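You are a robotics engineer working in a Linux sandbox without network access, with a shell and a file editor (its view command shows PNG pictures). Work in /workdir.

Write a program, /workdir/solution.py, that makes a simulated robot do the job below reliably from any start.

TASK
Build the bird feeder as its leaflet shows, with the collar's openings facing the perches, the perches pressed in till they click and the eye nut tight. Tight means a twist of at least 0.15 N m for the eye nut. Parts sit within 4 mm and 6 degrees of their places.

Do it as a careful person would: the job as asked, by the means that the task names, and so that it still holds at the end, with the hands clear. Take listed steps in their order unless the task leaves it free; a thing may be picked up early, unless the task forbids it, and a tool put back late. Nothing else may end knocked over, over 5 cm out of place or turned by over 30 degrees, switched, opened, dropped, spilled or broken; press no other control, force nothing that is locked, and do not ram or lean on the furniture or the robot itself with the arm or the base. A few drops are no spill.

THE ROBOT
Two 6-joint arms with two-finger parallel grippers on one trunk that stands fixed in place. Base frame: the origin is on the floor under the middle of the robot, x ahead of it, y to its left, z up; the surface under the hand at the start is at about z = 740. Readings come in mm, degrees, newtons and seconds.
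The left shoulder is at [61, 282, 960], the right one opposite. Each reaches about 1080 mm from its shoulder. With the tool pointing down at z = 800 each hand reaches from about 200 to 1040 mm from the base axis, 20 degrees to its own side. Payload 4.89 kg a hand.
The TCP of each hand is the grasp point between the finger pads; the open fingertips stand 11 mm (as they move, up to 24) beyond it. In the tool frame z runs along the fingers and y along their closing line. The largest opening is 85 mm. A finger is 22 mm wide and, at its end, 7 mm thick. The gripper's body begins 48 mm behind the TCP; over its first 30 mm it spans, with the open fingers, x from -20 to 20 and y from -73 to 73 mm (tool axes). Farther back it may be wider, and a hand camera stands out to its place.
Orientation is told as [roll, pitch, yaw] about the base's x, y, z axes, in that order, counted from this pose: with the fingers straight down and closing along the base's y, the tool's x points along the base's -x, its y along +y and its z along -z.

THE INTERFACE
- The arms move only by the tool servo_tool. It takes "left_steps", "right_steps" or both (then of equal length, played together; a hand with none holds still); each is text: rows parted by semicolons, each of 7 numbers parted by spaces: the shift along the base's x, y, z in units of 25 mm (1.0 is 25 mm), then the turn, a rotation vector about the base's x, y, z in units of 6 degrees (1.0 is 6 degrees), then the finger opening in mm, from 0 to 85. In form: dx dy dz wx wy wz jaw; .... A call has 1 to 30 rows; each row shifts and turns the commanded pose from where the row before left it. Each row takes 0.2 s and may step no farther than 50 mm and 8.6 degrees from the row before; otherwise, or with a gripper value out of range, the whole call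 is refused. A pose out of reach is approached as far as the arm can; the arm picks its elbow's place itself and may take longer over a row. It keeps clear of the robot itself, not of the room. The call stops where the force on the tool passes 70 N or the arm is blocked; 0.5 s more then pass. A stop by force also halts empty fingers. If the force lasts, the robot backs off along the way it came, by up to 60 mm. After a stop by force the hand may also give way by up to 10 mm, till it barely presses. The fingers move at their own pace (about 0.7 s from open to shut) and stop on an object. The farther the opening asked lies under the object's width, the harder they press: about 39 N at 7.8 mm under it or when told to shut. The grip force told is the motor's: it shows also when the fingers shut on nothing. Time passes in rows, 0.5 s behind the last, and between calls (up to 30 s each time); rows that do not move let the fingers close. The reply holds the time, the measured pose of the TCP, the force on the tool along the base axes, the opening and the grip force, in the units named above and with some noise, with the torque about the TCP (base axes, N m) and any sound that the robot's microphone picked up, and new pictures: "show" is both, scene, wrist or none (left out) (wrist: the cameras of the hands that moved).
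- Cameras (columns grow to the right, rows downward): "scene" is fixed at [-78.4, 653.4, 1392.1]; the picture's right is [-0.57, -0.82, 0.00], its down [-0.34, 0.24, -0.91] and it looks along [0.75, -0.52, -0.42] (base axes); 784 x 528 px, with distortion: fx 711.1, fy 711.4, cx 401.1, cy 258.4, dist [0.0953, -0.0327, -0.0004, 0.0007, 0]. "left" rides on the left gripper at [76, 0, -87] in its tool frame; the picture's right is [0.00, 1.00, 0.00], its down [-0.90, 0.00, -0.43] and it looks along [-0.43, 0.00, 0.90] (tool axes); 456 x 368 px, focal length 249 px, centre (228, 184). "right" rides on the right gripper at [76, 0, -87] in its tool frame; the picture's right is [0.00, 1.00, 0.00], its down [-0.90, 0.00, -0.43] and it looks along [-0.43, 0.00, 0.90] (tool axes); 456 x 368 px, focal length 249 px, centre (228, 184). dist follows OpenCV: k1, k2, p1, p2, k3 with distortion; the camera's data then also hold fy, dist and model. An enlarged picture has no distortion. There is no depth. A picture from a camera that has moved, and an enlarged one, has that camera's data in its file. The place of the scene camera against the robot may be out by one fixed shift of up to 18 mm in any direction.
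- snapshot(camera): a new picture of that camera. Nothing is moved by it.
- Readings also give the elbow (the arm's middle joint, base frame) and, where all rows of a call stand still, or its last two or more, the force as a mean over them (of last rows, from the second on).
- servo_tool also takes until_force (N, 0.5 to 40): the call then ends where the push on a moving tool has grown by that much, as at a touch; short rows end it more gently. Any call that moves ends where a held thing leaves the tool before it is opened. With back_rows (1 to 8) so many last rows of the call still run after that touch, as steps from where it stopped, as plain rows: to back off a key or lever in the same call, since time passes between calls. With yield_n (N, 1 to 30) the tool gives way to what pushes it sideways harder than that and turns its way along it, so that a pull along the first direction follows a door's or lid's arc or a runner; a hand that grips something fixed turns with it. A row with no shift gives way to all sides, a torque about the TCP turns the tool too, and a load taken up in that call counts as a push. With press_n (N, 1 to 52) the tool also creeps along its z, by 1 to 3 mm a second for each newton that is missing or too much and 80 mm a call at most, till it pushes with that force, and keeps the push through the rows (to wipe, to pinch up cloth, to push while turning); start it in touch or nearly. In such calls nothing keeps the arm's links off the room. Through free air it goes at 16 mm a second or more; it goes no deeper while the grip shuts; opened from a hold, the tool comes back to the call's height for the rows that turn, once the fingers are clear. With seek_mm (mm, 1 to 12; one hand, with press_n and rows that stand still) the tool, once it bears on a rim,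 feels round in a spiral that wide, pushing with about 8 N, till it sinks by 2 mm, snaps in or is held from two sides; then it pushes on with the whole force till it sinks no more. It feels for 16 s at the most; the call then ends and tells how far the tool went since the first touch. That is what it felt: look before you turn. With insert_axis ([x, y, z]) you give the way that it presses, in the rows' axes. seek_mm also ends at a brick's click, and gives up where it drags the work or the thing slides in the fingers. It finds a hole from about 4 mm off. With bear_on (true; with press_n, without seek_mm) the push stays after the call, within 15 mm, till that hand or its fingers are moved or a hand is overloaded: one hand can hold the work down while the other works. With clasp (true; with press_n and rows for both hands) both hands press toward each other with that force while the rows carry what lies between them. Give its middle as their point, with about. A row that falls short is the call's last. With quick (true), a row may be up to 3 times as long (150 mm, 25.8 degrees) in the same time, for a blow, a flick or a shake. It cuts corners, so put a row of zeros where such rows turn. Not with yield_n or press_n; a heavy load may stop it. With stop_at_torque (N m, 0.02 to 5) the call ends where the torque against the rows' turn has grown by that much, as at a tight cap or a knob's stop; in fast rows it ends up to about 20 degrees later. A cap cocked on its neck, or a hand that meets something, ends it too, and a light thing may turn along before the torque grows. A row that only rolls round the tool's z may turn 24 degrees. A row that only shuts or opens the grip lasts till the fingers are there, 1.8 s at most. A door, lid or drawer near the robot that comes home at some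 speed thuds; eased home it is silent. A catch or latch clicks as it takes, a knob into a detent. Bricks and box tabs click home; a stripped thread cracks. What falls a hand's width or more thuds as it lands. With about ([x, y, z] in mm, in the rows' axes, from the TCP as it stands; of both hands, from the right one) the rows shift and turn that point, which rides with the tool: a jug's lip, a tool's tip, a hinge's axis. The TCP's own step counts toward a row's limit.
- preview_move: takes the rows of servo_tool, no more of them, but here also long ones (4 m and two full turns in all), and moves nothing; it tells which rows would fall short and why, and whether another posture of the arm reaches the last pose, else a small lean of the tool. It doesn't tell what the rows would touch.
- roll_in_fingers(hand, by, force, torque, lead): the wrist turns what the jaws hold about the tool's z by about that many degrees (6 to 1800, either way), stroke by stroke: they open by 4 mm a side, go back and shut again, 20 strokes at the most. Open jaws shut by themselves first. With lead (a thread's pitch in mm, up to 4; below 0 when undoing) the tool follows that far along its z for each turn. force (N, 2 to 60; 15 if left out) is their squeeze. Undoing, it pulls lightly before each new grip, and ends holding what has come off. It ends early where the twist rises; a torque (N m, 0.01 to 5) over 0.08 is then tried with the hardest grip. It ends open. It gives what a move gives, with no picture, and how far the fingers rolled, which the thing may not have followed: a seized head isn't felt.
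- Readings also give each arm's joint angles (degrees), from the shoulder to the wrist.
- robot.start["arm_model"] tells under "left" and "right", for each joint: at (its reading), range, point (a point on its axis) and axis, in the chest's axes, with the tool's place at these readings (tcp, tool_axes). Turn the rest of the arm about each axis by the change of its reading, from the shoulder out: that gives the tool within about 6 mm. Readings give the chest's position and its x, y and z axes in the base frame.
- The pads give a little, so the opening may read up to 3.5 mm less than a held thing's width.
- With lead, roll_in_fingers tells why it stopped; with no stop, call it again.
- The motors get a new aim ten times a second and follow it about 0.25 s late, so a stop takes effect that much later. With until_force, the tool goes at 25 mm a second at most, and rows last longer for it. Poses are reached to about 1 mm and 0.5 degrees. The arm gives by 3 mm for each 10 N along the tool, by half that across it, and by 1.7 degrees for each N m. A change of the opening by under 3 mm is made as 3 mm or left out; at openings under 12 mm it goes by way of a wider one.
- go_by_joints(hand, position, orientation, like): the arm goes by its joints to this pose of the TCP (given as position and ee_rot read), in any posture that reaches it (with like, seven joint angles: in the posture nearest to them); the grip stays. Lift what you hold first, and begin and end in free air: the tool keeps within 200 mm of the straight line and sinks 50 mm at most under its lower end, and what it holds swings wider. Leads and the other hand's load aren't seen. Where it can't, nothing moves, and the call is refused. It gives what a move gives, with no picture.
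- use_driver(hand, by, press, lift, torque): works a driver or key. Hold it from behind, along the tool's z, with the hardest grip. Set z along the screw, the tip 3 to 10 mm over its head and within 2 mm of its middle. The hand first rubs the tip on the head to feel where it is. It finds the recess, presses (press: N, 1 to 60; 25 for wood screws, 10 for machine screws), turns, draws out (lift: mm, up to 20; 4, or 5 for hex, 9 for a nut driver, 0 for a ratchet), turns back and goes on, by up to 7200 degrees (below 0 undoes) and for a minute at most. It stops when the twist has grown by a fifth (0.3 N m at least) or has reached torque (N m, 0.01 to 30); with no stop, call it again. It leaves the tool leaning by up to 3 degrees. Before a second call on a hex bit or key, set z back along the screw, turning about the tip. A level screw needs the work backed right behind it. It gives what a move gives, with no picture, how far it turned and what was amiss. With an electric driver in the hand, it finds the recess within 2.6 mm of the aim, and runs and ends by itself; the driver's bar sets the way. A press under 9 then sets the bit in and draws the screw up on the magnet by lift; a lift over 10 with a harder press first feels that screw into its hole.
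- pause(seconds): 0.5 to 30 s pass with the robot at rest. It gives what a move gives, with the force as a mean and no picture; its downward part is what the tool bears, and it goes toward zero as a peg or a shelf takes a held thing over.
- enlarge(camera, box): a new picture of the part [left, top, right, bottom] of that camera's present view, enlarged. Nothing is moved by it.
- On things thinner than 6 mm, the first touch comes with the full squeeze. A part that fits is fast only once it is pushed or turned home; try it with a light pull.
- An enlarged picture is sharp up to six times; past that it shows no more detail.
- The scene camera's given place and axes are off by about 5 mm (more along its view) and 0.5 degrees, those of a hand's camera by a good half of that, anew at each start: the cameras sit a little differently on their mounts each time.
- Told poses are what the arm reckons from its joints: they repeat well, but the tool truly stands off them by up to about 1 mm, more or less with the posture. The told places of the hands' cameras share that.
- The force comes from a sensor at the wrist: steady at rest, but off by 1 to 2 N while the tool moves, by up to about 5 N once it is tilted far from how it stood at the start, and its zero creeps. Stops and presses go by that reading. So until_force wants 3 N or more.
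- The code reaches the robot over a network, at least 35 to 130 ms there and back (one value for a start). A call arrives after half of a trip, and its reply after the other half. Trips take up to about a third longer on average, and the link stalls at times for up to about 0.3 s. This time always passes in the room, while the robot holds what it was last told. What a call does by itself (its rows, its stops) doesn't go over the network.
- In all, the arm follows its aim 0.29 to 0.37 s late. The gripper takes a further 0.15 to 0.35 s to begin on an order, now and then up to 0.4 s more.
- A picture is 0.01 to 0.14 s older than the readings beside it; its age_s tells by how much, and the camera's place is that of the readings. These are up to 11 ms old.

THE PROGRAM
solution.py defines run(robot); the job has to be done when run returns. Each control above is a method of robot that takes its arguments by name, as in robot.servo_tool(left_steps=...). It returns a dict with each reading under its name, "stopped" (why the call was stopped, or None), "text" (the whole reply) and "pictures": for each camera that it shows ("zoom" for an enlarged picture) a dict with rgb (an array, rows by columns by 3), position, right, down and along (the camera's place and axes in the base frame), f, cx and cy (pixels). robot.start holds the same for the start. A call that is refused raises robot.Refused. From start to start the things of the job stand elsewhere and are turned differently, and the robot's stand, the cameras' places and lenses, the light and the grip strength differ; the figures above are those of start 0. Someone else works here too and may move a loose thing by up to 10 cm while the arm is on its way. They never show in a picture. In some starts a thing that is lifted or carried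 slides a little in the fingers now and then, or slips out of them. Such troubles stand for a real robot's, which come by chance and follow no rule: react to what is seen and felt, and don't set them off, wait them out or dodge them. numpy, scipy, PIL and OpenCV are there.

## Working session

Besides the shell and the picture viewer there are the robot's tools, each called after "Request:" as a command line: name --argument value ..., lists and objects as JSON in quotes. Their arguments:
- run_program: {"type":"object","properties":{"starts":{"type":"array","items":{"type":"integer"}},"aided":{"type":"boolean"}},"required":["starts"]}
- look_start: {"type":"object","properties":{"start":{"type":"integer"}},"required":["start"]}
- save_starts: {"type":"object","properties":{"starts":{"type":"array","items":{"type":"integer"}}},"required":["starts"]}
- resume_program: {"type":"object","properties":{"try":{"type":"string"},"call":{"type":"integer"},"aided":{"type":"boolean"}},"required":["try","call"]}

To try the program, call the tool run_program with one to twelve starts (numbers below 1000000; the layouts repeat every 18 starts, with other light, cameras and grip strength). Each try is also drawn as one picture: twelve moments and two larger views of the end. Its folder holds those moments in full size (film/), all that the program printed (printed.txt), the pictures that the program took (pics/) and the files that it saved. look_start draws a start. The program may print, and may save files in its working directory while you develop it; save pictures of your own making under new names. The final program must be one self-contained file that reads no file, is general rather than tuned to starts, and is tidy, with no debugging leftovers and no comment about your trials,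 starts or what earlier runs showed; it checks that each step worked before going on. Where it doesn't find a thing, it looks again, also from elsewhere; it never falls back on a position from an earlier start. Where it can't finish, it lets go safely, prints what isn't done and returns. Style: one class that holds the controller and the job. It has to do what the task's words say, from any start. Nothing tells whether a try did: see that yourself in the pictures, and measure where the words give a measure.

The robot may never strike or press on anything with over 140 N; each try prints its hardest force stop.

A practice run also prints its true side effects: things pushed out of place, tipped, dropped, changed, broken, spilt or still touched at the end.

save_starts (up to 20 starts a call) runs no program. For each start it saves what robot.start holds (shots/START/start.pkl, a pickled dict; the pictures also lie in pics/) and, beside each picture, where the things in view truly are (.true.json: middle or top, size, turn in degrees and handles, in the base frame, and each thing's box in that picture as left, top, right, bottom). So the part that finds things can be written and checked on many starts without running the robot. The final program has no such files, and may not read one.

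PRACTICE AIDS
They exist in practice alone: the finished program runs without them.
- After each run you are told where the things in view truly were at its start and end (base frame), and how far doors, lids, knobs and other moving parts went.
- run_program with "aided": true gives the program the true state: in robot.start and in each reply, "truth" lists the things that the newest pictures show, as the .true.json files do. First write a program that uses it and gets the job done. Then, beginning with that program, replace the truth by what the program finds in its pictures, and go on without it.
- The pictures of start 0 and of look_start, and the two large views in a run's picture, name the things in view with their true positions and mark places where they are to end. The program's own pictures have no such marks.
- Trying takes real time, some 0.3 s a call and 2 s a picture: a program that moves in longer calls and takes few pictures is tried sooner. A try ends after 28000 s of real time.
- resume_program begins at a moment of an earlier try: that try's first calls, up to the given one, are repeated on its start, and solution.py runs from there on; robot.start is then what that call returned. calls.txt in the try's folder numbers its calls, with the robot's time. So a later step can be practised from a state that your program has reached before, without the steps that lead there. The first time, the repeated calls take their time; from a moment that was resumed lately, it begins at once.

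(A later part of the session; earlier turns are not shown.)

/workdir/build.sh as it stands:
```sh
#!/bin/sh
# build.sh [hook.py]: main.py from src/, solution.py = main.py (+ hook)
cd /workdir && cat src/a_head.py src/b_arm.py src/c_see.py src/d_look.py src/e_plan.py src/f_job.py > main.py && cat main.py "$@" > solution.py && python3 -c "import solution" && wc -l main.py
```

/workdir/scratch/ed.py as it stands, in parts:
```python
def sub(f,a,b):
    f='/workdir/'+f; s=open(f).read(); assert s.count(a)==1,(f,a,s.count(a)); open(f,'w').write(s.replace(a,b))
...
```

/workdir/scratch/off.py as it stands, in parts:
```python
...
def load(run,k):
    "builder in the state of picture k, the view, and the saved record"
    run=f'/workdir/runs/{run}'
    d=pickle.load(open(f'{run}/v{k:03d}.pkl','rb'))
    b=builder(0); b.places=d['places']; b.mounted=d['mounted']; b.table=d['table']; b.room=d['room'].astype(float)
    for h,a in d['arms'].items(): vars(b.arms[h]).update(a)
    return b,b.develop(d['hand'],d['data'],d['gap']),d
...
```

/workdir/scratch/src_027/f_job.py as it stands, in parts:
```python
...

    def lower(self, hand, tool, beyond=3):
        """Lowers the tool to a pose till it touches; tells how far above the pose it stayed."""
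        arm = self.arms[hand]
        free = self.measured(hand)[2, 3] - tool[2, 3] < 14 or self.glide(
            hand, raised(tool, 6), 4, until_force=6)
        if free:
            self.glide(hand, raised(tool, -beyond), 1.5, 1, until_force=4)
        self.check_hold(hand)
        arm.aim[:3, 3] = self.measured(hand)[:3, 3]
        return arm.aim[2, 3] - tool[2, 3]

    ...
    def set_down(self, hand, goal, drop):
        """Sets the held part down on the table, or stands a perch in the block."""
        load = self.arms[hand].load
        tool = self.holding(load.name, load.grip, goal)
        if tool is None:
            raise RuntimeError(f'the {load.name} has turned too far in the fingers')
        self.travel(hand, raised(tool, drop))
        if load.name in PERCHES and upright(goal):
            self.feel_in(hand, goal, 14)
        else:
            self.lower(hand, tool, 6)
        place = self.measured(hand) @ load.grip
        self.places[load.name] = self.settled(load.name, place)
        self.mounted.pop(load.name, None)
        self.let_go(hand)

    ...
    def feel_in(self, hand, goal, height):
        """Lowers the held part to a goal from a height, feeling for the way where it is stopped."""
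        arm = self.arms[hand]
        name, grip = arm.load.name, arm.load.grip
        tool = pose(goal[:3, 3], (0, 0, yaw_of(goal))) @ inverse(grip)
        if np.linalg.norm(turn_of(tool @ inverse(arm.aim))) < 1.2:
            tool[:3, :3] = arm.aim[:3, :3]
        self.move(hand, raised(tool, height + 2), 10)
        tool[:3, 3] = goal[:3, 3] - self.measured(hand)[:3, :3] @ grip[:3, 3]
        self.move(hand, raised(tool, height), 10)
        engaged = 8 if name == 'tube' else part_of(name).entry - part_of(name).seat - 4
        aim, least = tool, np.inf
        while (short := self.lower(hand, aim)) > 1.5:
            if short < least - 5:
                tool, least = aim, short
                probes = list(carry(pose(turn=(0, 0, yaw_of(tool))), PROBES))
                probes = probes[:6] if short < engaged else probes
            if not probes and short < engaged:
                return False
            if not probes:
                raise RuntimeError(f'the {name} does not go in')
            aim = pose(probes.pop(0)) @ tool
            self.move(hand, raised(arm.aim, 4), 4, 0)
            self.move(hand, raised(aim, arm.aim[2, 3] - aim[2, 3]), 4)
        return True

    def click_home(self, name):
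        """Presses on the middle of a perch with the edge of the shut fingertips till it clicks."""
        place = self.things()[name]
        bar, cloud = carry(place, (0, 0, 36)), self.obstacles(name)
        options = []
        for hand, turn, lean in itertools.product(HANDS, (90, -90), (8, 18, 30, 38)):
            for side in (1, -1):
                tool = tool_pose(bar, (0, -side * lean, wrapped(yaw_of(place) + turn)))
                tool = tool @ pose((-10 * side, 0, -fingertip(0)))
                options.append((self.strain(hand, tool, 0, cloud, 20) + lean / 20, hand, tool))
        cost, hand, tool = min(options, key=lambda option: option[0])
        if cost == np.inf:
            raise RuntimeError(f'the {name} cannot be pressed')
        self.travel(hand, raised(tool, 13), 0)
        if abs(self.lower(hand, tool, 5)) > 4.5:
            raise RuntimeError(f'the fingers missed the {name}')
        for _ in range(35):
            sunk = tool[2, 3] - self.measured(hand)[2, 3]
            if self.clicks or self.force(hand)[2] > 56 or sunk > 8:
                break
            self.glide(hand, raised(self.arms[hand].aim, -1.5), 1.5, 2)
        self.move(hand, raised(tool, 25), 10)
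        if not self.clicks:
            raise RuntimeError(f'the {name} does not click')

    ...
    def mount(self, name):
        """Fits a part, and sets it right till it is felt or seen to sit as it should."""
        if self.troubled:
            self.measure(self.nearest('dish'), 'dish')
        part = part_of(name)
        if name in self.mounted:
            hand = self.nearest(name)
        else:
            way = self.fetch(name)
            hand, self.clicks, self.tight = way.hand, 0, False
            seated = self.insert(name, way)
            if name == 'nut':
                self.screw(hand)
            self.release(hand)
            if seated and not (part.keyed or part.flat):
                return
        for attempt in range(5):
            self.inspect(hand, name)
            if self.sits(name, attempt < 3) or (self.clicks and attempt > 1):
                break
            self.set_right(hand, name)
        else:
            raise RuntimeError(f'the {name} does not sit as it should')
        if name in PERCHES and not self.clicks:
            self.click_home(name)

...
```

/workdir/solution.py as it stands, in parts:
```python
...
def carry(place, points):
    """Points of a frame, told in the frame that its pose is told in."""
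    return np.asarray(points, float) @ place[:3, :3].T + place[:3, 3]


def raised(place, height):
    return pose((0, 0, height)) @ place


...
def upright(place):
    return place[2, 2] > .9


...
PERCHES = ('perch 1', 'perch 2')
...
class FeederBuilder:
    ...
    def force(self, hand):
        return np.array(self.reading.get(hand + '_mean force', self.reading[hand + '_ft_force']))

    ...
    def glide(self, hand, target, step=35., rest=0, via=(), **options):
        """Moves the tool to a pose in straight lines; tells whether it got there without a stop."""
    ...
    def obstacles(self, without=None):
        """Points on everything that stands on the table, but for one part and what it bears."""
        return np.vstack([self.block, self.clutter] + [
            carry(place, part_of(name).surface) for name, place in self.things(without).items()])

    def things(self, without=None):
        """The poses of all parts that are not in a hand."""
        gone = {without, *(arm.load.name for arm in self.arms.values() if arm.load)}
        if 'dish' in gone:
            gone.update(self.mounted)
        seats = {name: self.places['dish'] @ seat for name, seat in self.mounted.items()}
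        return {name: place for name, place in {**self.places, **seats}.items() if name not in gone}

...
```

```bash
cd /workdir/scratch; python3 - <<'EOF'
from ed import *
f='src/f_job.py'
sub(f,"def lower(self, hand, tool, beyond=3):","def lower(self, hand, tool, beyond=3, push=4):")
sub(f,"self.glide(hand, raised(tool, -beyond), 1.5, 1, until_force=4)","self.glide(hand, raised(tool, -beyond), 1.5, 1, until_force=push)")
sub(f,"        if load.name in PERCHES and upright(goal):\n","        if load.name in PERCHES and upright(goal) and goal[2, 3] > self.table + 3:\n")
sub(f,"""        aim, least = tool, np.inf
        while (short := self.lower(hand, aim)) > 1.5:
""","""        aim, least, clicks = tool, np.inf, self.clicks
        while (short := self.lower(hand, aim)) > 1.5:
            if name in PERCHES and (self.lower(hand, aim, 1, 12) < 1.5 or self.clicks > clicks):
                break
""")
sub(f,"""        place = self.things()[name]
        bar, cloud = carry(place, (0, 0, 36)), self.obstacles(name)
""","""        place, clicks = self.things()[name], self.clicks
        bar, cloud = carry(place, (0, 0, 36)), self.obstacles(name)
""")
sub(f,"if self.clicks or self.force(hand)[2] > 56","if self.clicks > clicks or self.force(hand)[2] > 56")
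sub(f,"        if name in PERCHES and not self.clicks:\n","        if name in PERCHES and (attempt or not self.clicks):\n")
EOF
cd ..; ./build.sh; awk 'length>100' solution.py; grep -n "heard" runs/025_start203/calls.txt | head -3; cat runs/02*/printed.txt | grep HEARD | sed -E 's/ call.*//' | sort | uniq -c | sort -rn
```

```text
1865 main.py
    165    HEARD thud
    158    HEARD snap
     10    HEARD thud, thud
      3    HEARD thud, thud, thud
```

```bash
cd /workdir; ./build.sh; cp -r src scratch/src_029; md5sum solution.py; tail -5 solution.py
```

```text
1865 main.py
12e7eae05daf038ac2d3902ce24b53d4  solution.py
            self.report(trouble)


def run(robot):
    FeederBuilder(robot).build()
```

Request:
run_program --starts '[220,221,222,223,224,225,226,227,228,229,230,231]'

```text
start 220: the program ran to its end; ended at 815 s after 416 calls; force stops 0; side effects: none; picture: runs/029_start220/film.png
truly, at the start (base frame, mm): feeder dish middle [882.0, -114.0, 829.0], turned 22.0 degrees; seed cone middle [778.0, 136.0, 754.0], turned -111.0 degrees; port collar middle [697.0, 26.0, 760.0], turned -103.0 degrees; seed tube middle [949.0, -299.0, 790.0], turned 164.0 degrees; tube top middle [692.0, 161.0, 747.0], turned 22.0 degrees; rain roof middle [780.0, -494.0, 758.0], turned 12.0 degrees; perch middle [795.0, 48.0, 764.0], turned 5.0 degrees; perch middle [865.0, 54.0, 764.0], turned 5.0 degrees; eye nut middle [768.0, -283.0, 749.0], turned -37.0 degrees
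truly, at the end (base frame, mm): feeder dish middle [862.0, -120.0, 829.0], turned 22.0 degrees; seed cone middle [861.0, -120.0, 760.0], turned -86.0 degrees; port collar middle [862.0, -120.0, 766.0], turned -160.0 degrees; seed tube middle [863.0, -120.0, 824.0], turned 158.0 degrees; rain roof middle [861.0, -120.0, 889.0], turned 12.0 degrees; perch middle [808.0, -142.0, 768.0], turned 21.0 degrees; perch middle [915.0, -98.0, 768.0], turned 21.0 degrees; eye nut middle [862.0, -120.0, 929.0], turned -15.0 degrees
Trouble: the cone slipped out of the fingers.
Fitted the cone.
Fitted the collar.
Fitted the perch 1.
Fitted the perch 2.
Fitted the tube.
Trouble: the top is not where it was.
Fitted the top.
Fitted the roof.
Fitted the nut.

start 221: the program ran to its end; ended at 864 s after 433 calls; force stops 0; side effects: none; picture: runs/029_start221/film.png
truly, at the start (base frame, mm): feeder dish middle [855.0, -90.0, 829.0], turned -90.0 degrees; seed cone middle [697.0, 37.0, 754.0], turned -18.0 degrees; port collar middle [884.0, 96.0, 760.0], turned 22.0 degrees; seed tube middle [989.0, -202.0, 790.0], turned -135.0 degrees; tube top middle [979.0, 88.0, 747.0], turned -77.0 degrees; rain roof middle [887.0, -343.0, 758.0], turned 43.0 degrees; perch middle [857.0, 195.0, 764.0], turned 8.0 degrees; perch middle [926.0, 204.0, 764.0], turned 8.0 degrees; eye nut middle [769.0, -251.0, 749.0], turned 15.0 degrees
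truly, at the end (base frame, mm): feeder dish middle [831.0, -60.0, 829.0], turned -89.0 degrees; seed cone middle [830.0, -59.0, 760.0], turned -20.0 degrees; port collar middle [830.0, -60.0, 766.0], turned 93.0 degrees; seed tube middle [830.0, -59.0, 824.0], turned -134.0 degrees; tube top middle [830.0, -59.0, 873.0], turned 119.0 degrees; rain roof middle [830.0, -60.0, 889.0], turned 39.0 degrees; perch middle [830.0, -2.0, 768.0], turned 92.0 degrees; perch middle [832.0, -118.0, 768.0], turned 92.0 degrees; eye nut middle [831.0, -60.0, 929.0], turned 15.0 degrees
Fitted the cone.
Fitted the collar.
Fitted the perch 1.
Fitted the perch 2.
Fitted the tube.
Trouble: the top slipped out of the fingers.
Fitted the top.
Fitted the roof.
Fitted the nut.

start 222: the program ran to its end; ended at 792 s after 377 calls; force stops 0; side effects: none; picture: runs/029_start222/film.png
truly, at the start (base frame, mm): feeder dish middle [890.0, -116.0, 829.0], turned -102.0 degrees; seed cone middle [753.0, -166.0, 754.0], turned 139.0 degrees; port collar middle [721.0, -48.0, 760.0], turned -110.0 degrees; seed tube middle [874.0, -269.0, 790.0], turned -96.0 degrees; tube top middle [650.0, 52.0, 747.0], turned -56.0 degrees; rain roof middle [740.0, -367.0, 758.0], turned -101.0 degrees; perch middle [727.0, 151.0, 764.0], turned 16.0 degrees; perch middle [794.0, 171.0, 764.0], turned 16.0 degrees; eye nut middle [737.0, 66.0, 749.0], turned 108.0 degrees; perch block middle [760.0, 161.0, 748.0], turned -74.0 degrees
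truly, at the end (base frame, mm): feeder dish middle [871.0, -140.0, 829.0], turned -103.0 degrees; seed cone middle [870.0, -141.0, 760.0], turned 138.0 degrees; port collar middle [871.0, -140.0, 766.0], turned -102.0 degrees; seed tube middle [870.0, -141.0, 824.0], turned -96.0 degrees; rain roof middle [871.0, -141.0, 889.0], turned -103.0 degrees; perch middle [884.0, -84.0, 768.0], turned 77.0 degrees; perch middle [859.0, -197.0, 768.0], turned 77.0 degrees; eye nut middle [872.0, -140.0, 929.0], turned 13.0 degrees
Fitted the cone.
Fitted the collar.
Fitted the perch 1.
Fitted the perch 2.
Fitted the tube.
Fitted the top.
Fitted the roof.
Fitted the nut.

start 223: the program ran to its end; ended at 1408 s after 650 calls; force stops 0; side effects: none; picture: runs/029_start223/film.png
truly, at the start (base frame, mm): feeder dish middle [916.0, -180.0, 829.0], turned 163.0 degrees; seed cone middle [692.0, -47.0, 754.0], turned 120.0 degrees; port collar middle [1006.0, 104.0, 760.0], turned 155.0 degrees; seed tube middle [754.0, -145.0, 790.0], turned 5.0 degrees; tube top middle [698.0, 101.0, 747.0], turned -105.0 degrees; rain roof middle [785.0, -375.0, 758.0], turned 60.0 degrees; perch middle [793.0, 22.0, 764.0], turned 33.0 degrees; perch middle [852.0, 59.0, 764.0], turned 33.0 degrees; eye nut middle [928.0, -349.0, 749.0], turned -14.0 degrees; perch block middle [822.0, 41.0, 748.0], turned -57.0 degrees; fountain top middle [775.0, -685.0, 750.0], turned 0.0 degrees
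truly, at the end (base frame, mm): feeder dish middle [867.0, -139.0, 829.0], turned 164.0 degrees; seed cone middle [866.0, -140.0, 760.0], turned -24.0 degrees; port collar middle [866.0, -139.0, 766.0], turned 165.0 degrees; seed tube middle [866.0, -139.0, 824.0], turned 5.0 degrees; tube top middle [867.0, -139.0, 873.0], turned -103.0 degrees; rain roof middle [867.0, -139.0, 889.0], turned 67.0 degrees; perch middle [811.0, -123.0, 768.0], turned -15.0 degrees; perch middle [923.0, -155.0, 768.0], turned -17.0 degrees; eye nut middle [867.0, -139.0, 929.0], turned 123.0 degrees
Trouble: the cone slipped out of the fingers.
Trouble: the cone is not in its place.
Trouble: the cone slipped out of the fingers.
Fitted the cone.
Fitted the collar.
Fitted the perch 1.
Trouble: the perch 2 slipped out of the fingers.
Fitted the perch 2.
Fitted the tube.
Fitted the top.
Fitted the roof.
Trouble: the nut slipped out of the fingers.
Fitted the nut.

start 224: the program ran to its end; ended at 804 s after 409 calls; force stops 0; side effects: none; picture: runs/029_start224/film.png
truly, at the start (base frame, mm): feeder dish middle [832.0, -51.0, 829.0], turned -77.0 degrees; seed cone middle [908.0, 111.0, 754.0], turned 141.0 degrees; port collar middle [876.0, -207.0, 760.0], turned -17.0 degrees; seed tube middle [968.0, -255.0, 790.0], turned 66.0 degrees; tube top middle [678.0, -117.0, 747.0], turned -46.0 degrees; rain roof middle [774.0, -330.0, 758.0], turned -100.0 degrees; perch middle [769.0, 203.0, 764.0], turned 34.0 degrees; perch middle [827.0, 242.0, 764.0], turned 34.0 degrees; eye nut middle [994.0, -71.0, 749.0], turned -68.0 degrees; perch block middle [798.0, 222.0, 748.0], turned -56.0 degrees; fountain top middle [775.0, -585.0, 750.0],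 turned 0.0 degrees
truly, at the end (base frame, mm): feeder dish middle [811.0, -19.0, 829.0], turned -78.0 degrees; seed cone middle [810.0, -17.0, 760.0], turned 140.0 degrees; port collar middle [811.0, -18.0, 766.0], turned -81.0 degrees; seed tube middle [811.0, -17.0, 824.0], turned 65.0 degrees; rain roof middle [811.0, -18.0, 889.0], turned -100.0 degrees; perch middle [822.0, -75.0, 768.0], turned 103.0 degrees; perch middle [799.0, 38.0, 768.0], turned 103.0 degrees; eye nut middle [811.0, -18.0, 929.0], turned 9.0 degrees
Fitted the cone.
Fitted the collar.
Fitted the perch 1.
Fitted the perch 2.
Fitted the tube.
Fitted the top.
Fitted the roof.
Trouble: the nut is not where it was.
Fitted the nut.

start 225: the program ran to its end; ended at 751 s after 375 calls; force stops 0; side effects: none; picture: runs/029_start225/film.png
truly, at the start (base frame, mm): feeder dish middle [907.0, -77.0, 829.0], turned -89.0 degrees; seed cone middle [787.0, 319.0, 754.0], turned -29.0 degrees; port collar middle [891.0, 78.0, 760.0], turned -42.0 degrees; seed tube middle [928.0, -249.0, 790.0], turned 24.0 degrees; tube top middle [729.0, -52.0, 747.0], turned -69.0 degrees; rain roof middle [749.0, -275.0, 758.0], turned -9.0 degrees; perch middle [712.0, 168.0, 764.0], turned 3.0 degrees; perch middle [782.0, 172.0, 764.0], turned 3.0 degrees; eye nut middle [801.0, 79.0, 749.0], turned -15.0 degrees; perch block middle [747.0, 170.0, 748.0], turned -87.0 degrees
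truly, at the end (base frame, mm): feeder dish middle [862.0, -124.0, 829.0], turned -88.0 degrees; seed cone middle [861.0, -124.0, 760.0], turned -25.0 degrees; port collar middle [862.0, -124.0, 766.0], turned -89.0 degrees; seed tube middle [861.0, -124.0, 824.0], turned 26.0 degrees; tube top middle [861.0, -124.0, 873.0], turned -67.0 degrees; rain roof middle [861.0, -124.0, 889.0], turned -7.0 degrees; perch middle [864.0, -182.0, 768.0], turned -88.0 degrees; perch middle [860.0, -66.0, 768.0], turned -88.0 degrees; eye nut middle [862.0, -124.0, 929.0], turned -16.0 degrees
Fitted the cone.
Fitted the collar.
Fitted the perch 1.
Fitted the perch 2.
Fitted the tube.
Fitted the top.
Fitted the roof.
Fitted the nut.

start 226: the program ran to its end; ended at 768 s after 371 calls; force stops 0; side effects: none; picture: runs/029_start226/film.png
truly, at the start (base frame, mm): feeder dish middle [825.0, -85.0, 829.0], turned 2.0 degrees; seed cone middle [818.0, 37.0, 754.0], turned 92.0 degrees; port collar middle [730.0, -223.0, 760.0], turned -97.0 degrees; seed tube middle [968.0, -251.0, 790.0], turned -159.0 degrees; tube top middle [942.0, 56.0, 747.0], turned -176.0 degrees; rain roof middle [780.0, -372.0, 758.0], turned 90.0 degrees; perch middle [745.0, 172.0, 764.0], turned 15.0 degrees; perch middle [813.0, 190.0, 764.0], turned 15.0 degrees; eye nut middle [659.0, 0.0, 749.0], turned -36.0 degrees; perch block middle [779.0, 181.0, 748.0], turned -75.0 degrees
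truly, at the end (base frame, mm): feeder dish middle [826.0, -85.0, 829.0], turned 1.0 degrees; port collar middle [827.0, -85.0, 766.0], turned -179.0 degrees; seed tube middle [827.0, -86.0, 824.0], turned -159.0 degrees; tube top middle [827.0, -86.0, 873.0], turned -177.0 degrees; rain roof middle [827.0, -86.0, 889.0], turned 89.0 degrees; perch middle [768.0, -86.0, 768.0], turned 1.0 degrees; perch middle [884.0, -84.0, 768.0], turned 2.0 degrees; eye nut middle [826.0, -85.0, 929.0], turned -165.0 degrees
Fitted the cone.
Fitted the collar.
Fitted the perch 1.
Fitted the perch 2.
Fitted the tube.
Trouble: the top is not where it was.
Fitted the top.
Fitted the roof.
Fitted the nut.

start 227: the program ran to its end; ended at 789 s after 392 calls; force stops 0; side effects: none; picture: runs/029_start227/film.png
truly, at the start (base frame, mm): feeder dish middle [880.0, -108.0, 829.0], turned -4.0 degrees; seed cone middle [771.0, 254.0, 754.0], turned -105.0 degrees; port collar middle [733.0, -80.0, 760.0], turned -33.0 degrees; seed tube middle [1040.0, -272.0, 790.0], turned -109.0 degrees; tube top middle [698.0, 157.0, 747.0], turned 171.0 degrees; rain roof middle [805.0, -385.0, 758.0], turned -122.0 degrees; perch middle [848.0, 73.0, 764.0], turned 15.0 degrees; perch middle [915.0, 91.0, 764.0], turned 15.0 degrees; eye nut middle [720.0, 31.0, 749.0], turned -93.0 degrees
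truly, at the end (base frame, mm): feeder dish middle [863.0, -121.0, 829.0], turned 19.0 degrees; seed cone middle [863.0, -120.0, 760.0], turned -106.0 degrees; port collar middle [863.0, -120.0, 766.0], turned 19.0 degrees; seed tube middle [863.0, -119.0, 824.0], turned -115.0 degrees; rain roof middle [863.0, -120.0, 889.0], turned -123.0 degrees; perch middle [808.0, -139.0, 768.0], turned 19.0 degrees; perch middle [918.0, -102.0, 768.0], turned 19.0 degrees; eye nut middle [863.0, -121.0, 929.0], turned 177.0 degrees
Fitted the cone.
Fitted the collar.
Fitted the perch 1.
Fitted the perch 2.
Fitted the tube.
Fitted the top.
Fitted the roof.
Fitted the nut.

start 228: the program ran to its end; ended at 783 s after 406 calls; force stops 0; side effects: none; picture: runs/029_start228/film.png
truly, at the start (base frame, mm): feeder dish middle [855.0, -190.0, 829.0], turned -90.0 degrees; seed cone middle [685.0, -371.0, 754.0], turned -125.0 degrees; port collar middle [995.0, 17.0, 760.0], turned 65.0 degrees; seed tube middle [709.0, -195.0, 790.0], turned 164.0 degrees; tube top middle [873.0, -33.0, 747.0], turned -118.0 degrees; rain roof middle [875.0, -407.0, 758.0], turned 73.0 degrees; perch middle [798.0, 94.0, 764.0], turned -30.0 degrees; perch middle [859.0, 59.0, 764.0], turned -30.0 degrees; eye nut middle [723.0, -54.0, 749.0], turned -81.0 degrees; perch block middle [829.0, 77.0, 748.0], turned -120.0 degrees
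truly, at the end (base frame, mm): feeder dish middle [855.0, -183.0, 829.0], turned -92.0 degrees; seed cone middle [854.0, -182.0, 760.0], turned -126.0 degrees; port collar middle [855.0, -182.0, 766.0], turned 90.0 degrees; seed tube middle [855.0, -182.0, 824.0], turned 163.0 degrees; tube top middle [854.0, -183.0, 873.0], turned -119.0 degrees; rain roof middle [854.0, -182.0, 889.0], turned 67.0 degrees; perch middle [857.0, -125.0, 768.0], turned -92.0 degrees; perch middle [854.0, -241.0, 768.0], turned -90.0 degrees; eye nut middle [856.0, -183.0, 929.0], turned -36.0 degrees
Fitted the cone.
Fitted the collar.
Fitted the perch 1.
Fitted the perch 2.
Fitted the tube.
Fitted the top.
Fitted the roof.
Fitted the nut.

start 229: the program ran to its end; ended at 778 s after 387 calls; force stops 0; side effects: none; picture: runs/029_start229/film.png
truly, at the start (base frame, mm): feeder dish middle [892.0, -108.0, 829.0], turned -105.0 degrees; seed cone middle [859.0, 234.0, 754.0], turned -155.0 degrees; port collar middle [709.0, -121.0, 760.0], turned -65.0 degrees; seed tube middle [747.0, -211.0, 790.0], turned 91.0 degrees; tube top middle [881.0, 94.0, 747.0], turned 145.0 degrees; rain roof middle [922.0, -397.0, 758.0], turned 117.0 degrees; perch middle [716.0, 153.0, 764.0], turned -22.0 degrees; perch middle [781.0, 127.0, 764.0], turned -22.0 degrees; eye nut middle [676.0, 37.0, 749.0], turned -69.0 degrees; perch block middle [748.0, 140.0, 748.0], turned -112.0 degrees; fountain top middle [775.0, -635.0, 750.0], turned 0.0 degrees
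truly, at the end (base frame, mm): feeder dish middle [860.0, -119.0, 829.0], turned -131.0 degrees; seed cone middle [861.0, -120.0, 760.0], turned -157.0 degrees; port collar middle [860.0, -120.0, 766.0], turned -132.0 degrees; seed tube middle [859.0, -120.0, 824.0], turned 90.0 degrees; rain roof middle [861.0, -119.0, 889.0], turned 112.0 degrees; perch middle [898.0, -75.0, 768.0], turned -131.0 degrees; perch middle [822.0, -163.0, 768.0], turned 51.0 degrees; eye nut middle [860.0, -119.0, 929.0], turned -179.0 degrees
Fitted the cone.
Fitted the collar.
Fitted the perch 1.
Fitted the perch 2.
Fitted the tube.
Fitted the top.
Fitted the roof.
Fitted the nut.

start 230: the program ran to its end; ended at 798 s after 411 calls; force stops 0; side effects: none; picture: runs/029_start230/film.png
truly, at the start (base frame, mm): feeder dish middle [910.0, 66.0, 829.0], turned 152.0 degrees; seed cone middle [709.0, -24.0, 754.0], turned 44.0 degrees; port collar middle [893.0, -115.0, 760.0], turned 111.0 degrees; seed tube middle [930.0, -199.0, 790.0], turned -2.0 degrees; tube top middle [719.0, 116.0, 747.0], turned -41.0 degrees; rain roof middle [877.0, -305.0, 758.0], turned 89.0 degrees; perch middle [691.0, 279.0, 764.0], turned -36.0 degrees; perch middle [748.0, 238.0, 764.0], turned -36.0 degrees; eye nut middle [658.0, -245.0, 749.0], turned -92.0 degrees; perch block middle [720.0, 258.0, 748.0], turned -126.0 degrees
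truly, at the end (base frame, mm): feeder dish middle [853.0, 86.0, 829.0], turned 153.0 degrees; seed cone middle [852.0, 86.0, 760.0], turned 49.0 degrees; port collar middle [853.0, 86.0, 766.0], turned 151.0 degrees; seed tube middle [853.0, 86.0, 824.0], turned -2.0 degrees; rain roof middle [853.0, 87.0, 889.0], turned 98.0 degrees; perch middle [801.0, 113.0, 768.0], turned -28.0 degrees; perch middle [904.0, 60.0, 768.0], turned -28.0 degrees; eye nut middle [852.0, 86.0, 929.0], turned -179.0 degrees
Trouble: the fingers did not get hold of the cone.
Fitted the cone.
Fitted the collar.
Fitted the perch 1.
Fitted the perch 2.
Fitted the tube.
Fitted the top.
Fitted the roof.
Fitted the nut.

start 231: the program ran to its end; ended at 722 s after 356 calls; force stops 0; side effects: none; picture: runs/029_start231/film.png
truly, at the start (base frame, mm): feeder dish middle [833.0, -203.0, 829.0], turned -166.0 degrees; seed cone middle [983.0, -170.0, 754.0], turned -137.0 degrees; port collar middle [842.0, 195.0, 760.0], turned -173.0 degrees; seed tube middle [737.0, -390.0, 790.0], turned -68.0 degrees; tube top middle [959.0, -38.0, 747.0], turned -17.0 degrees; rain roof middle [903.0, -390.0, 758.0], turned -3.0 degrees; perch middle [750.0, 51.0, 764.0], turned 5.0 degrees; perch middle [819.0, 57.0, 764.0], turned 5.0 degrees; eye nut middle [828.0, -62.0, 749.0], turned -163.0 degrees; perch block middle [785.0, 54.0, 748.0], turned -85.0 degrees; fountain top middle [825.0, -685.0, 750.0], turned 0.0 degrees
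truly, at the end (base frame, mm): feeder dish middle [883.0, -231.0, 829.0], turned -165.0 degrees; seed cone middle [882.0, -231.0, 760.0], turned -136.0 degrees; port collar middle [883.0, -231.0, 766.0], turned -166.0 degrees; seed tube middle [883.0, -230.0, 824.0], turned -68.0 degrees; tube top middle [883.0, -230.0, 873.0], turned -17.0 degrees; rain roof middle [882.0, -232.0, 889.0], turned -2.0 degrees; perch middle [939.0, -216.0, 768.0], turned -166.0 degrees; perch middle [827.0, -247.0, 768.0], turned 15.0 degrees; eye nut middle [882.0, -231.0, 929.0], turned 153.0 degrees
Fitted the cone.
Fitted the collar.
Fitted the perch 1.
Fitted the perch 2.
Fitted the tube.
Fitted the top.
Fitted the roof.
Fitted the nut.
```

View /workdir/runs/029_start223/film.png

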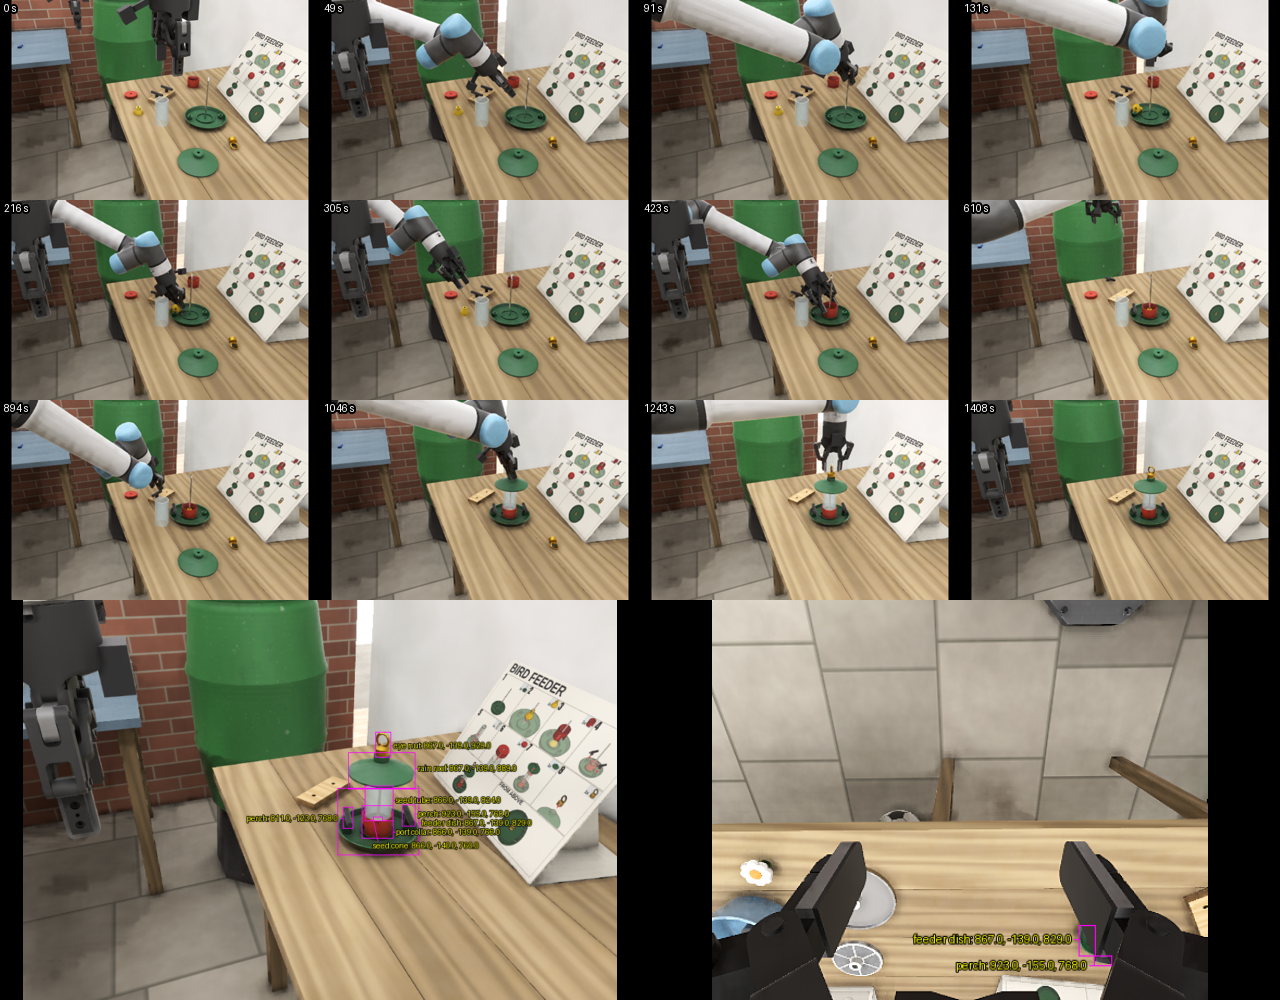

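```bash
cd /workdir; md5sum solution.py
grep -n "#" solution.py; grep -n -E "open\(|pickle|truth|print\(" solution.py; python3 -m pyflakes solution.py 2>&1 | head
```

```text
12e7eae05daf038ac2d3902ce24b53d4  solution.py
271:    # ---- The arms
491:    # ---- The cameras
602:    # ---- Finding the parts
880:    # ---- Looking
1171:    # ---- Planning
1462:    # ---- Handling
1663:    # ---- The job
1680:        print(f'Trouble: {trouble}.')
1853:                print(f'Fitted the {name}.')
1855:            print('Not done:', ', '.join(left))
python3.13: No module named pyflakes
```

Request:
run_program --starts '[232,233,234,235,236,237,238,239,240,241,242,243]'

```text
start 232: the program ran to its end; ended at 968 s after 477 calls; force stops 0; side effects: none; picture: runs/030_start232/film.png
truly, at the start (base frame, mm): feeder dish middle [865.0, -91.0, 829.0], turned 158.0 degrees; seed cone middle [994.0, 63.0, 754.0], turned -169.0 degrees; port collar middle [689.0, -5.0, 760.0], turned 83.0 degrees; seed tube middle [897.0, -247.0, 790.0], turned -77.0 degrees; tube top middle [712.0, 90.0, 747.0], turned -106.0 degrees; rain roof middle [867.0, -389.0, 758.0], turned -86.0 degrees; perch middle [825.0, 184.0, 764.0], turned -18.0 degrees; perch middle [892.0, 163.0, 764.0], turned -18.0 degrees; eye nut middle [872.0, 85.0, 749.0], turned -173.0 degrees; perch block middle [859.0, 173.0, 748.0], turned -108.0 degrees
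truly, at the end (base frame, mm): feeder dish middle [854.0, -92.0, 829.0], turned 175.0 degrees; seed cone middle [853.0, -92.0, 760.0], turned -174.0 degrees; port collar middle [855.0, -92.0, 766.0], turned -6.0 degrees; seed tube middle [855.0, -92.0, 824.0], turned 131.0 degrees; rain roof middle [854.0, -92.0, 889.0], turned -95.0 degrees; perch middle [796.0, -87.0, 768.0], turned -5.0 degrees; perch middle [912.0, -97.0, 768.0], turned -5.0 degrees; eye nut middle [854.0, -93.0, 929.0], turned -53.0 degrees
Fitted the cone.
Fitted the collar.
Fitted the perch 1.
Fitted the perch 2.
Trouble: the tube slipped out of the fingers.
Fitted the tube.
Fitted the top.
Fitted the roof.
Trouble: the nut slipped out of the fingers.
Fitted the nut.

start 233: the program ran to its end; ended at 727 s after 360 calls; force stops 0; side effects: none; picture: runs/030_start233/film.png
truly, at the start (base frame, mm): feeder dish middle [811.0, -187.0, 829.0], turned -102.0 degrees; seed cone middle [986.0, 35.0, 754.0], turned 84.0 degrees; port collar middle [869.0, 160.0, 760.0], turned -76.0 degrees; seed tube middle [994.0, -119.0, 790.0], turned 19.0 degrees; tube top middle [879.0, -39.0, 747.0], turned 124.0 degrees; rain roof middle [817.0, -422.0, 758.0], turned -64.0 degrees; perch middle [780.0, 55.0, 764.0], turned 0.0 degrees; perch middle [850.0, 55.0, 764.0], turned 0.0 degrees; eye nut middle [692.0, 18.0, 749.0], turned 102.0 degrees; perch block middle [815.0, 55.0, 748.0], turned -90.0 degrees
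truly, at the end (base frame, mm): feeder dish middle [810.0, -186.0, 829.0], turned -103.0 degrees; seed cone middle [810.0, -187.0, 760.0], turned 82.0 degrees; port collar middle [811.0, -187.0, 766.0], turned -106.0 degrees; seed tube middle [811.0, -188.0, 824.0], turned 3.0 degrees; rain roof middle [811.0, -187.0, 889.0], turned -69.0 degrees; perch middle [797.0, -243.0, 768.0], turned -103.0 degrees; perch middle [824.0, -130.0, 768.0], turned 77.0 degrees; eye nut middle [811.0, -186.0, 929.0], turned 13.0 degrees
Fitted the cone.
Fitted the collar.
Fitted the perch 1.
Fitted the perch 2.
Fitted the tube.
Fitted the top.
Fitted the roof.
Fitted the nut.

start 234: the program ran to its end; ended at 882 s after 418 calls; force stops 0; side effects: none; picture: runs/030_start234/film.png
truly, at the start (base frame, mm): feeder dish middle [833.0, 2.0, 829.0], turned -15.0 degrees; seed cone middle [974.0, -1.0, 754.0], turned 25.0 degrees; port collar middle [871.0, 288.0, 760.0], turned 53.0 degrees; seed tube middle [685.0, -87.0, 790.0], turned 111.0 degrees; tube top middle [916.0, 159.0, 747.0], turned -160.0 degrees; rain roof middle [866.0, -305.0, 758.0], turned 115.0 degrees; perch middle [731.0, 193.0, 764.0], turned -21.0 degrees; perch middle [797.0, 168.0, 764.0], turned -21.0 degrees; eye nut middle [678.0, 36.0, 749.0], turned 61.0 degrees; perch block middle [764.0, 181.0, 748.0], turned -111.0 degrees
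truly, at the end (base frame, mm): feeder dish middle [821.0, -108.0, 829.0], turned -13.0 degrees; seed cone middle [820.0, -108.0, 760.0], turned 12.0 degrees; port collar middle [821.0, -108.0, 766.0], turned -16.0 degrees; seed tube middle [821.0, -107.0, 824.0], turned 112.0 degrees; tube top middle [820.0, -107.0, 873.0], turned -159.0 degrees; rain roof middle [820.0, -107.0, 889.0], turned 115.0 degrees; perch middle [764.0, -94.0, 768.0], turned -13.0 degrees; perch middle [877.0, -121.0, 768.0], turned -13.0 degrees; eye nut middle [821.0, -108.0, 929.0], turned 3.0 degrees
Fitted the cone.
Fitted the collar.
Fitted the perch 1.
Fitted the perch 2.
Fitted the tube.
Trouble: the top is not where it was.
Fitted the top.
Fitted the roof.
Fitted the nut.

start 235: the program ran to its end; ended at 799 s after 402 calls; force stops 0; side effects: none; picture: runs/030_start235/film.png
truly, at the start (base frame, mm): feeder dish middle [836.0, -224.0, 829.0], turned -104.0 degrees; seed cone middle [688.0, -207.0, 754.0], turned 86.0 degrees; port collar middle [730.0, -67.0, 760.0], turned 135.0 degrees; seed tube middle [978.0, -291.0, 790.0], turned -159.0 degrees; tube top middle [752.0, 92.0, 747.0], turned -49.0 degrees; rain roof middle [796.0, -480.0, 758.0], turned 153.0 degrees; perch middle [872.0, -28.0, 764.0], turned 14.0 degrees; perch middle [940.0, -10.0, 764.0], turned 14.0 degrees; eye nut middle [664.0, 27.0, 749.0], turned -18.0 degrees
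truly, at the end (base frame, mm): feeder dish middle [838.0, -224.0, 829.0], turned -104.0 degrees; seed cone middle [839.0, -225.0, 760.0], turned 87.0 degrees; port collar middle [839.0, -224.0, 766.0], turned 74.0 degrees; seed tube middle [838.0, -224.0, 824.0], turned -158.0 degrees; rain roof middle [837.0, -224.0, 889.0], turned 158.0 degrees; perch middle [851.0, -167.0, 768.0], turned 76.0 degrees; perch middle [824.0, -280.0, 768.0], turned 77.0 degrees; eye nut middle [837.0, -224.0, 929.0], turned -166.0 degrees
Fitted the cone.
Fitted the collar.
Fitted the perch 1.
Fitted the perch 2.
Fitted the tube.
Trouble: the top is not where it was.
Fitted the top.
Fitted the roof.
Fitted the nut.

start 236: the program ran to its end; ended at 790 s after 404 calls; force stops 0; side effects: none; picture: runs/030_start236/film.png
truly, at the start (base frame, mm): feeder dish middle [856.0, -78.0, 829.0], turned -50.0 degrees; seed cone middle [798.0, 95.0, 754.0], turned 32.0 degrees; port collar middle [688.0, 24.0, 760.0], turned -164.0 degrees; seed tube middle [1022.0, -116.0, 790.0], turned -91.0 degrees; tube top middle [995.0, 106.0, 747.0], turned -87.0 degrees; rain roof middle [834.0, -386.0, 758.0], turned 74.0 degrees; perch middle [760.0, 221.0, 764.0], turned -37.0 degrees; perch middle [816.0, 180.0, 764.0], turned -37.0 degrees; eye nut middle [714.0, -221.0, 749.0], turned 8.0 degrees; perch block middle [788.0, 200.0, 748.0], turned -127.0 degrees; fountain top middle [775.0, -635.0, 750.0], turned 0.0 degrees
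truly, at the end (base frame, mm): feeder dish middle [852.0, -92.0, 829.0], turned -51.0 degrees; seed cone middle [851.0, -92.0, 760.0], turned 32.0 degrees; port collar middle [851.0, -93.0, 766.0], turned 131.0 degrees; seed tube middle [850.0, -93.0, 824.0], turned -93.0 degrees; tube top middle [851.0, -92.0, 873.0], turned -90.0 degrees; rain roof middle [851.0, -92.0, 889.0], turned 65.0 degrees; perch middle [816.0, -47.0, 768.0], turned -51.0 degrees; perch middle [888.0, -137.0, 768.0], turned -52.0 degrees; eye nut middle [852.0, -92.0, 929.0], turned 14.0 degrees
Trouble: the fingers did not get hold of the cone.
Fitted the cone.
Fitted the collar.
Fitted the perch 1.
Fitted the perch 2.
Fitted the tube.
Fitted the top.
Fitted the roof.
Fitted the nut.

start 237: the program ran to its end; ended at 769 s after 384 calls; force stops 0; side effects: none; picture: runs/030_start237/film.png
truly, at the start (base frame, mm): feeder dish middle [881.0, -103.0, 829.0], turned 121.0 degrees; seed cone middle [825.0, 60.0, 754.0], turned 33.0 degrees; port collar middle [697.0, 136.0, 760.0], turned 61.0 degrees; seed tube middle [723.0, -45.0, 790.0], turned 155.0 degrees; tube top middle [968.0, 101.0, 747.0], turned 4.0 degrees; rain roof middle [764.0, -335.0, 758.0], turned -61.0 degrees; perch middle [799.0, 154.0, 764.0], turned -6.0 degrees; perch middle [868.0, 147.0, 764.0], turned -6.0 degrees; eye nut middle [667.0, -203.0, 748.0], turned -87.0 degrees; perch block middle [833.0, 150.0, 748.0], turned -96.0 degrees
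truly, at the end (base frame, mm): feeder dish middle [872.0, -160.0, 829.0], turned 122.0 degrees; seed cone middle [872.0, -160.0, 760.0], turned 36.0 degrees; port collar middle [872.0, -159.0, 766.0], turned 122.0 degrees; seed tube middle [872.0, -159.0, 824.0], turned 157.0 degrees; tube top middle [872.0, -159.0, 873.0], turned 6.0 degrees; rain roof middle [873.0, -160.0, 889.0], turned -67.0 degrees; perch middle [903.0, -209.0, 768.0], turned -57.0 degrees; perch middle [841.0, -111.0, 768.0], turned -58.0 degrees; eye nut middle [871.0, -160.0, 929.0], turned 168.0 degrees
Fitted the cone.
Fitted the collar.
Fitted the perch 1.
Fitted the perch 2.
Fitted the tube.
Fitted the top.
Fitted the roof.
Fitted the nut.

start 238: the program ran to its end; ended at 784 s after 394 calls; force stops 0; side effects: none; picture: runs/030_start238/film.png
truly, at the start (base frame, mm): feeder dish middle [882.0, -114.0, 829.0], turned 22.0 degrees; seed cone middle [778.0, 136.0, 754.0], turned -111.0 degrees; port collar middle [697.0, 26.0, 760.0], turned -103.0 degrees; seed tube middle [949.0, -299.0, 790.0], turned 164.0 degrees; tube top middle [692.0, 161.0, 747.0], turned 22.0 degrees; rain roof middle [780.0, -494.0, 758.0], turned 12.0 degrees; perch middle [795.0, 48.0, 764.0], turned 5.0 degrees; perch middle [865.0, 54.0, 764.0], turned 5.0 degrees; eye nut middle [768.0, -283.0, 749.0], turned -37.0 degrees; perch block middle [830.0, 51.0, 748.0], turned -85.0 degrees
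truly, at the end (base frame, mm): feeder dish middle [862.0, -119.0, 829.0], turned 22.0 degrees; seed cone middle [862.0, -118.0, 760.0], turned -111.0 degrees; port collar middle [862.0, -119.0, 766.0], turned -160.0 degrees; seed tube middle [862.0, -119.0, 824.0], turned 164.0 degrees; rain roof middle [861.0, -118.0, 889.0], turned 12.0 degrees; perch middle [808.0, -141.0, 768.0], turned 22.0 degrees; perch middle [916.0, -98.0, 768.0], turned 22.0 degrees; eye nut middle [863.0, -120.0, 929.0], turned -34.0 degrees
Fitted the cone.
Fitted the collar.
Fitted the perch 1.
Fitted the perch 2.
Fitted the tube.
Fitted the top.
Fitted the roof.
Trouble: the nut is not where it was.
Fitted the nut.

start 239: the program ran to its end; ended at 755 s after 384 calls; force stops 0; side effects: none; picture: runs/030_start239/film.png
truly, at the start (base frame, mm): feeder dish middle [855.0, -90.0, 829.0], turned -90.0 degrees; seed cone middle [697.0, 37.0, 754.0], turned -18.0 degrees; port collar middle [884.0, 96.0, 760.0], turned 22.0 degrees; seed tube middle [989.0, -202.0, 790.0], turned -135.0 degrees; tube top middle [979.0, 88.0, 747.0], turned -77.0 degrees; rain roof middle [887.0, -343.0, 758.0], turned 43.0 degrees; perch middle [857.0, 195.0, 764.0], turned 8.0 degrees; perch middle [926.0, 204.0, 764.0], turned 8.0 degrees; eye nut middle [769.0, -251.0, 749.0], turned 15.0 degrees; perch block middle [891.0, 199.0, 748.0], turned -82.0 degrees
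truly, at the end (base frame, mm): feeder dish middle [856.0, -92.0, 829.0], turned -88.0 degrees; seed cone middle [855.0, -93.0, 760.0], turned -17.0 degrees; port collar middle [856.0, -93.0, 766.0], turned 92.0 degrees; seed tube middle [855.0, -93.0, 824.0], turned -134.0 degrees; tube top middle [855.0, -93.0, 873.0], turned -76.0 degrees; rain roof middle [855.0, -93.0, 889.0], turned 43.0 degrees; perch middle [855.0, -34.0, 768.0], turned 90.0 degrees; perch middle [858.0, -150.0, 768.0], turned 90.0 degrees; eye nut middle [857.0, -92.0, 929.0], turned 12.0 degrees
Fitted the cone.
Fitted the collar.
Fitted the perch 1.
Fitted the perch 2.
Fitted the tube.
Fitted the top.
Fitted the roof.
Fitted the nut.

start 240: the program ran to its end; ended at 1010 s after 526 calls; force stops 0; side effects: none; picture: runs/030_start240/film.png
truly, at the start (base frame, mm): feeder dish middle [890.0, -116.0, 829.0], turned -102.0 degrees; seed cone middle [753.0, -166.0, 754.0], turned 139.0 degrees; port collar middle [721.0, -48.0, 760.0], turned -110.0 degrees; seed tube middle [874.0, -269.0, 790.0], turned -96.0 degrees; tube top middle [650.0, 52.0, 747.0], turned -56.0 degrees; rain roof middle [740.0, -367.0, 758.0], turned -101.0 degrees; perch middle [727.0, 151.0, 764.0], turned 16.0 degrees; perch middle [794.0, 171.0, 764.0], turned 16.0 degrees; eye nut middle [737.0, 66.0, 749.0], turned 108.0 degrees; perch block middle [760.0, 161.0, 748.0], turned -74.0 degrees
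truly, at the end (base frame, mm): feeder dish middle [868.0, -140.0, 829.0], turned -103.0 degrees; seed cone middle [867.0, -141.0, 760.0], turned 139.0 degrees; port collar middle [867.0, -141.0, 766.0], turned -105.0 degrees; seed tube middle [867.0, -140.0, 824.0], turned 43.0 degrees; rain roof middle [867.0, -139.0, 889.0], turned -104.0 degrees; perch middle [880.0, -83.0, 768.0], turned 76.0 degrees; perch middle [855.0, -197.0, 768.0], turned 78.0 degrees; eye nut middle [868.0, -140.0, 929.0], turned 0.0 degrees
Fitted the cone.
Fitted the collar.
Fitted the perch 1.
Fitted the perch 2.
Trouble: the tube slipped out of the fingers.
Fitted the tube.
Fitted the top.
Fitted the roof.
Fitted the nut.

start 241: the program ran to its end; ended at 760 s after 391 calls; force stops 0; side effects: none; picture: runs/030_start241/film.png
truly, at the start (base frame, mm): feeder dish middle [916.0, -180.0, 829.0], turned 163.0 degrees; seed cone middle [692.0, -47.0, 754.0], turned 120.0 degrees; port collar middle [1006.0, 104.0, 760.0], turned 155.0 degrees; seed tube middle [754.0, -145.0, 790.0], turned 5.0 degrees; tube top middle [698.0, 101.0, 747.0], turned -105.0 degrees; rain roof middle [785.0, -375.0, 758.0], turned 60.0 degrees; perch middle [793.0, 22.0, 764.0], turned 33.0 degrees; perch middle [852.0, 59.0, 764.0], turned 33.0 degrees; eye nut middle [928.0, -349.0, 749.0], turned -14.0 degrees; perch block middle [822.0, 41.0, 748.0], turned -57.0 degrees
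truly, at the end (base frame, mm): feeder dish middle [869.0, -139.0, 829.0], turned 163.0 degrees; seed cone middle [868.0, -138.0, 760.0], turned 166.0 degrees; port collar middle [869.0, -138.0, 766.0], turned 163.0 degrees; seed tube middle [869.0, -137.0, 824.0], turned 5.0 degrees; rain roof middle [868.0, -138.0, 889.0], turned 69.0 degrees; perch middle [924.0, -155.0, 768.0], turned 164.0 degrees; perch middle [813.0, -122.0, 768.0], turned -16.0 degrees; eye nut middle [869.0, -139.0, 929.0], turned -12.0 degrees
Fitted the cone.
Trouble: the collar is not where it was.
Fitted the collar.
Fitted the perch 1.
Fitted the perch 2.
Fitted the tube.
Fitted the top.
Fitted the roof.
Fitted the nut.

start 242: the program ran to its end; ended at 791 s after 382 calls; force stops 0; side effects: none; picture: runs/030_start242/film.png
truly, at the start (base frame, mm): feeder dish middle [832.0, -51.0, 829.0], turned -77.0 degrees; seed cone middle [908.0, 111.0, 754.0], turned 141.0 degrees; port collar middle [876.0, -207.0, 760.0], turned -17.0 degrees; seed tube middle [968.0, -255.0, 790.0], turned 66.0 degrees; tube top middle [678.0, -117.0, 747.0], turned -46.0 degrees; rain roof middle [774.0, -330.0, 758.0], turned -100.0 degrees; perch middle [769.0, 203.0, 764.0], turned 34.0 degrees; perch middle [827.0, 242.0, 764.0], turned 34.0 degrees; eye nut middle [994.0, -71.0, 749.0], turned -68.0 degrees; perch block middle [798.0, 222.0, 748.0], turned -56.0 degrees
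truly, at the end (base frame, mm): feeder dish middle [810.0, -21.0, 829.0], turned -80.0 degrees; seed cone middle [810.0, -21.0, 760.0], turned 138.0 degrees; port collar middle [811.0, -21.0, 766.0], turned -82.0 degrees; seed tube middle [811.0, -21.0, 824.0], turned 64.0 degrees; rain roof middle [810.0, -20.0, 889.0], turned -99.0 degrees; perch middle [819.0, -78.0, 768.0], turned 98.0 degrees; perch middle [800.0, 36.0, 768.0], turned 99.0 degrees; eye nut middle [810.0, -21.0, 929.0], turned 29.0 degrees
Fitted the cone.
Fitted the collar.
Fitted the perch 1.
Fitted the perch 2.
Fitted the tube.
Fitted the top.
Fitted the roof.
Fitted the nut.

start 243: the program ran to its end; ended at 776 s after 383 calls; force stops 0; side effects: none; picture: runs/030_start243/film.png
truly, at the start (base frame, mm): feeder dish middle [907.0, -77.0, 829.0], turned -89.0 degrees; seed cone middle [787.0, 319.0, 754.0], turned -29.0 degrees; port collar middle [891.0, 78.0, 760.0], turned -42.0 degrees; seed tube middle [928.0, -249.0, 790.0], turned 24.0 degrees; tube top middle [729.0, -52.0, 747.0], turned -69.0 degrees; rain roof middle [749.0, -275.0, 758.0], turned -9.0 degrees; perch middle [712.0, 168.0, 764.0], turned 3.0 degrees; perch middle [782.0, 172.0, 764.0], turned 3.0 degrees; eye nut middle [801.0, 79.0, 749.0], turned -15.0 degrees; perch block middle [747.0, 170.0, 748.0], turned -87.0 degrees
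truly, at the end (base frame, mm): feeder dish middle [862.0, -119.0, 829.0], turned -145.0 degrees; seed cone middle [861.0, -120.0, 760.0], turned -81.0 degrees; port collar middle [861.0, -119.0, 766.0], turned -146.0 degrees; seed tube middle [862.0, -118.0, 824.0], turned -31.0 degrees; tube top middle [862.0, -118.0, 873.0], turned -125.0 degrees; rain roof middle [862.0, -118.0, 889.0], turned -65.0 degrees; perch middle [910.0, -86.0, 768.0], turned -143.0 degrees; perch middle [814.0, -152.0, 768.0], turned -145.0 degrees; eye nut middle [862.0, -120.0, 929.0], turned -66.0 degrees
Fitted the cone.
Fitted the collar.
Fitted the perch 1.
Fitted the perch 2.
Fitted the tube.
Fitted the top.
Fitted the roof.
Fitted the nut.
```

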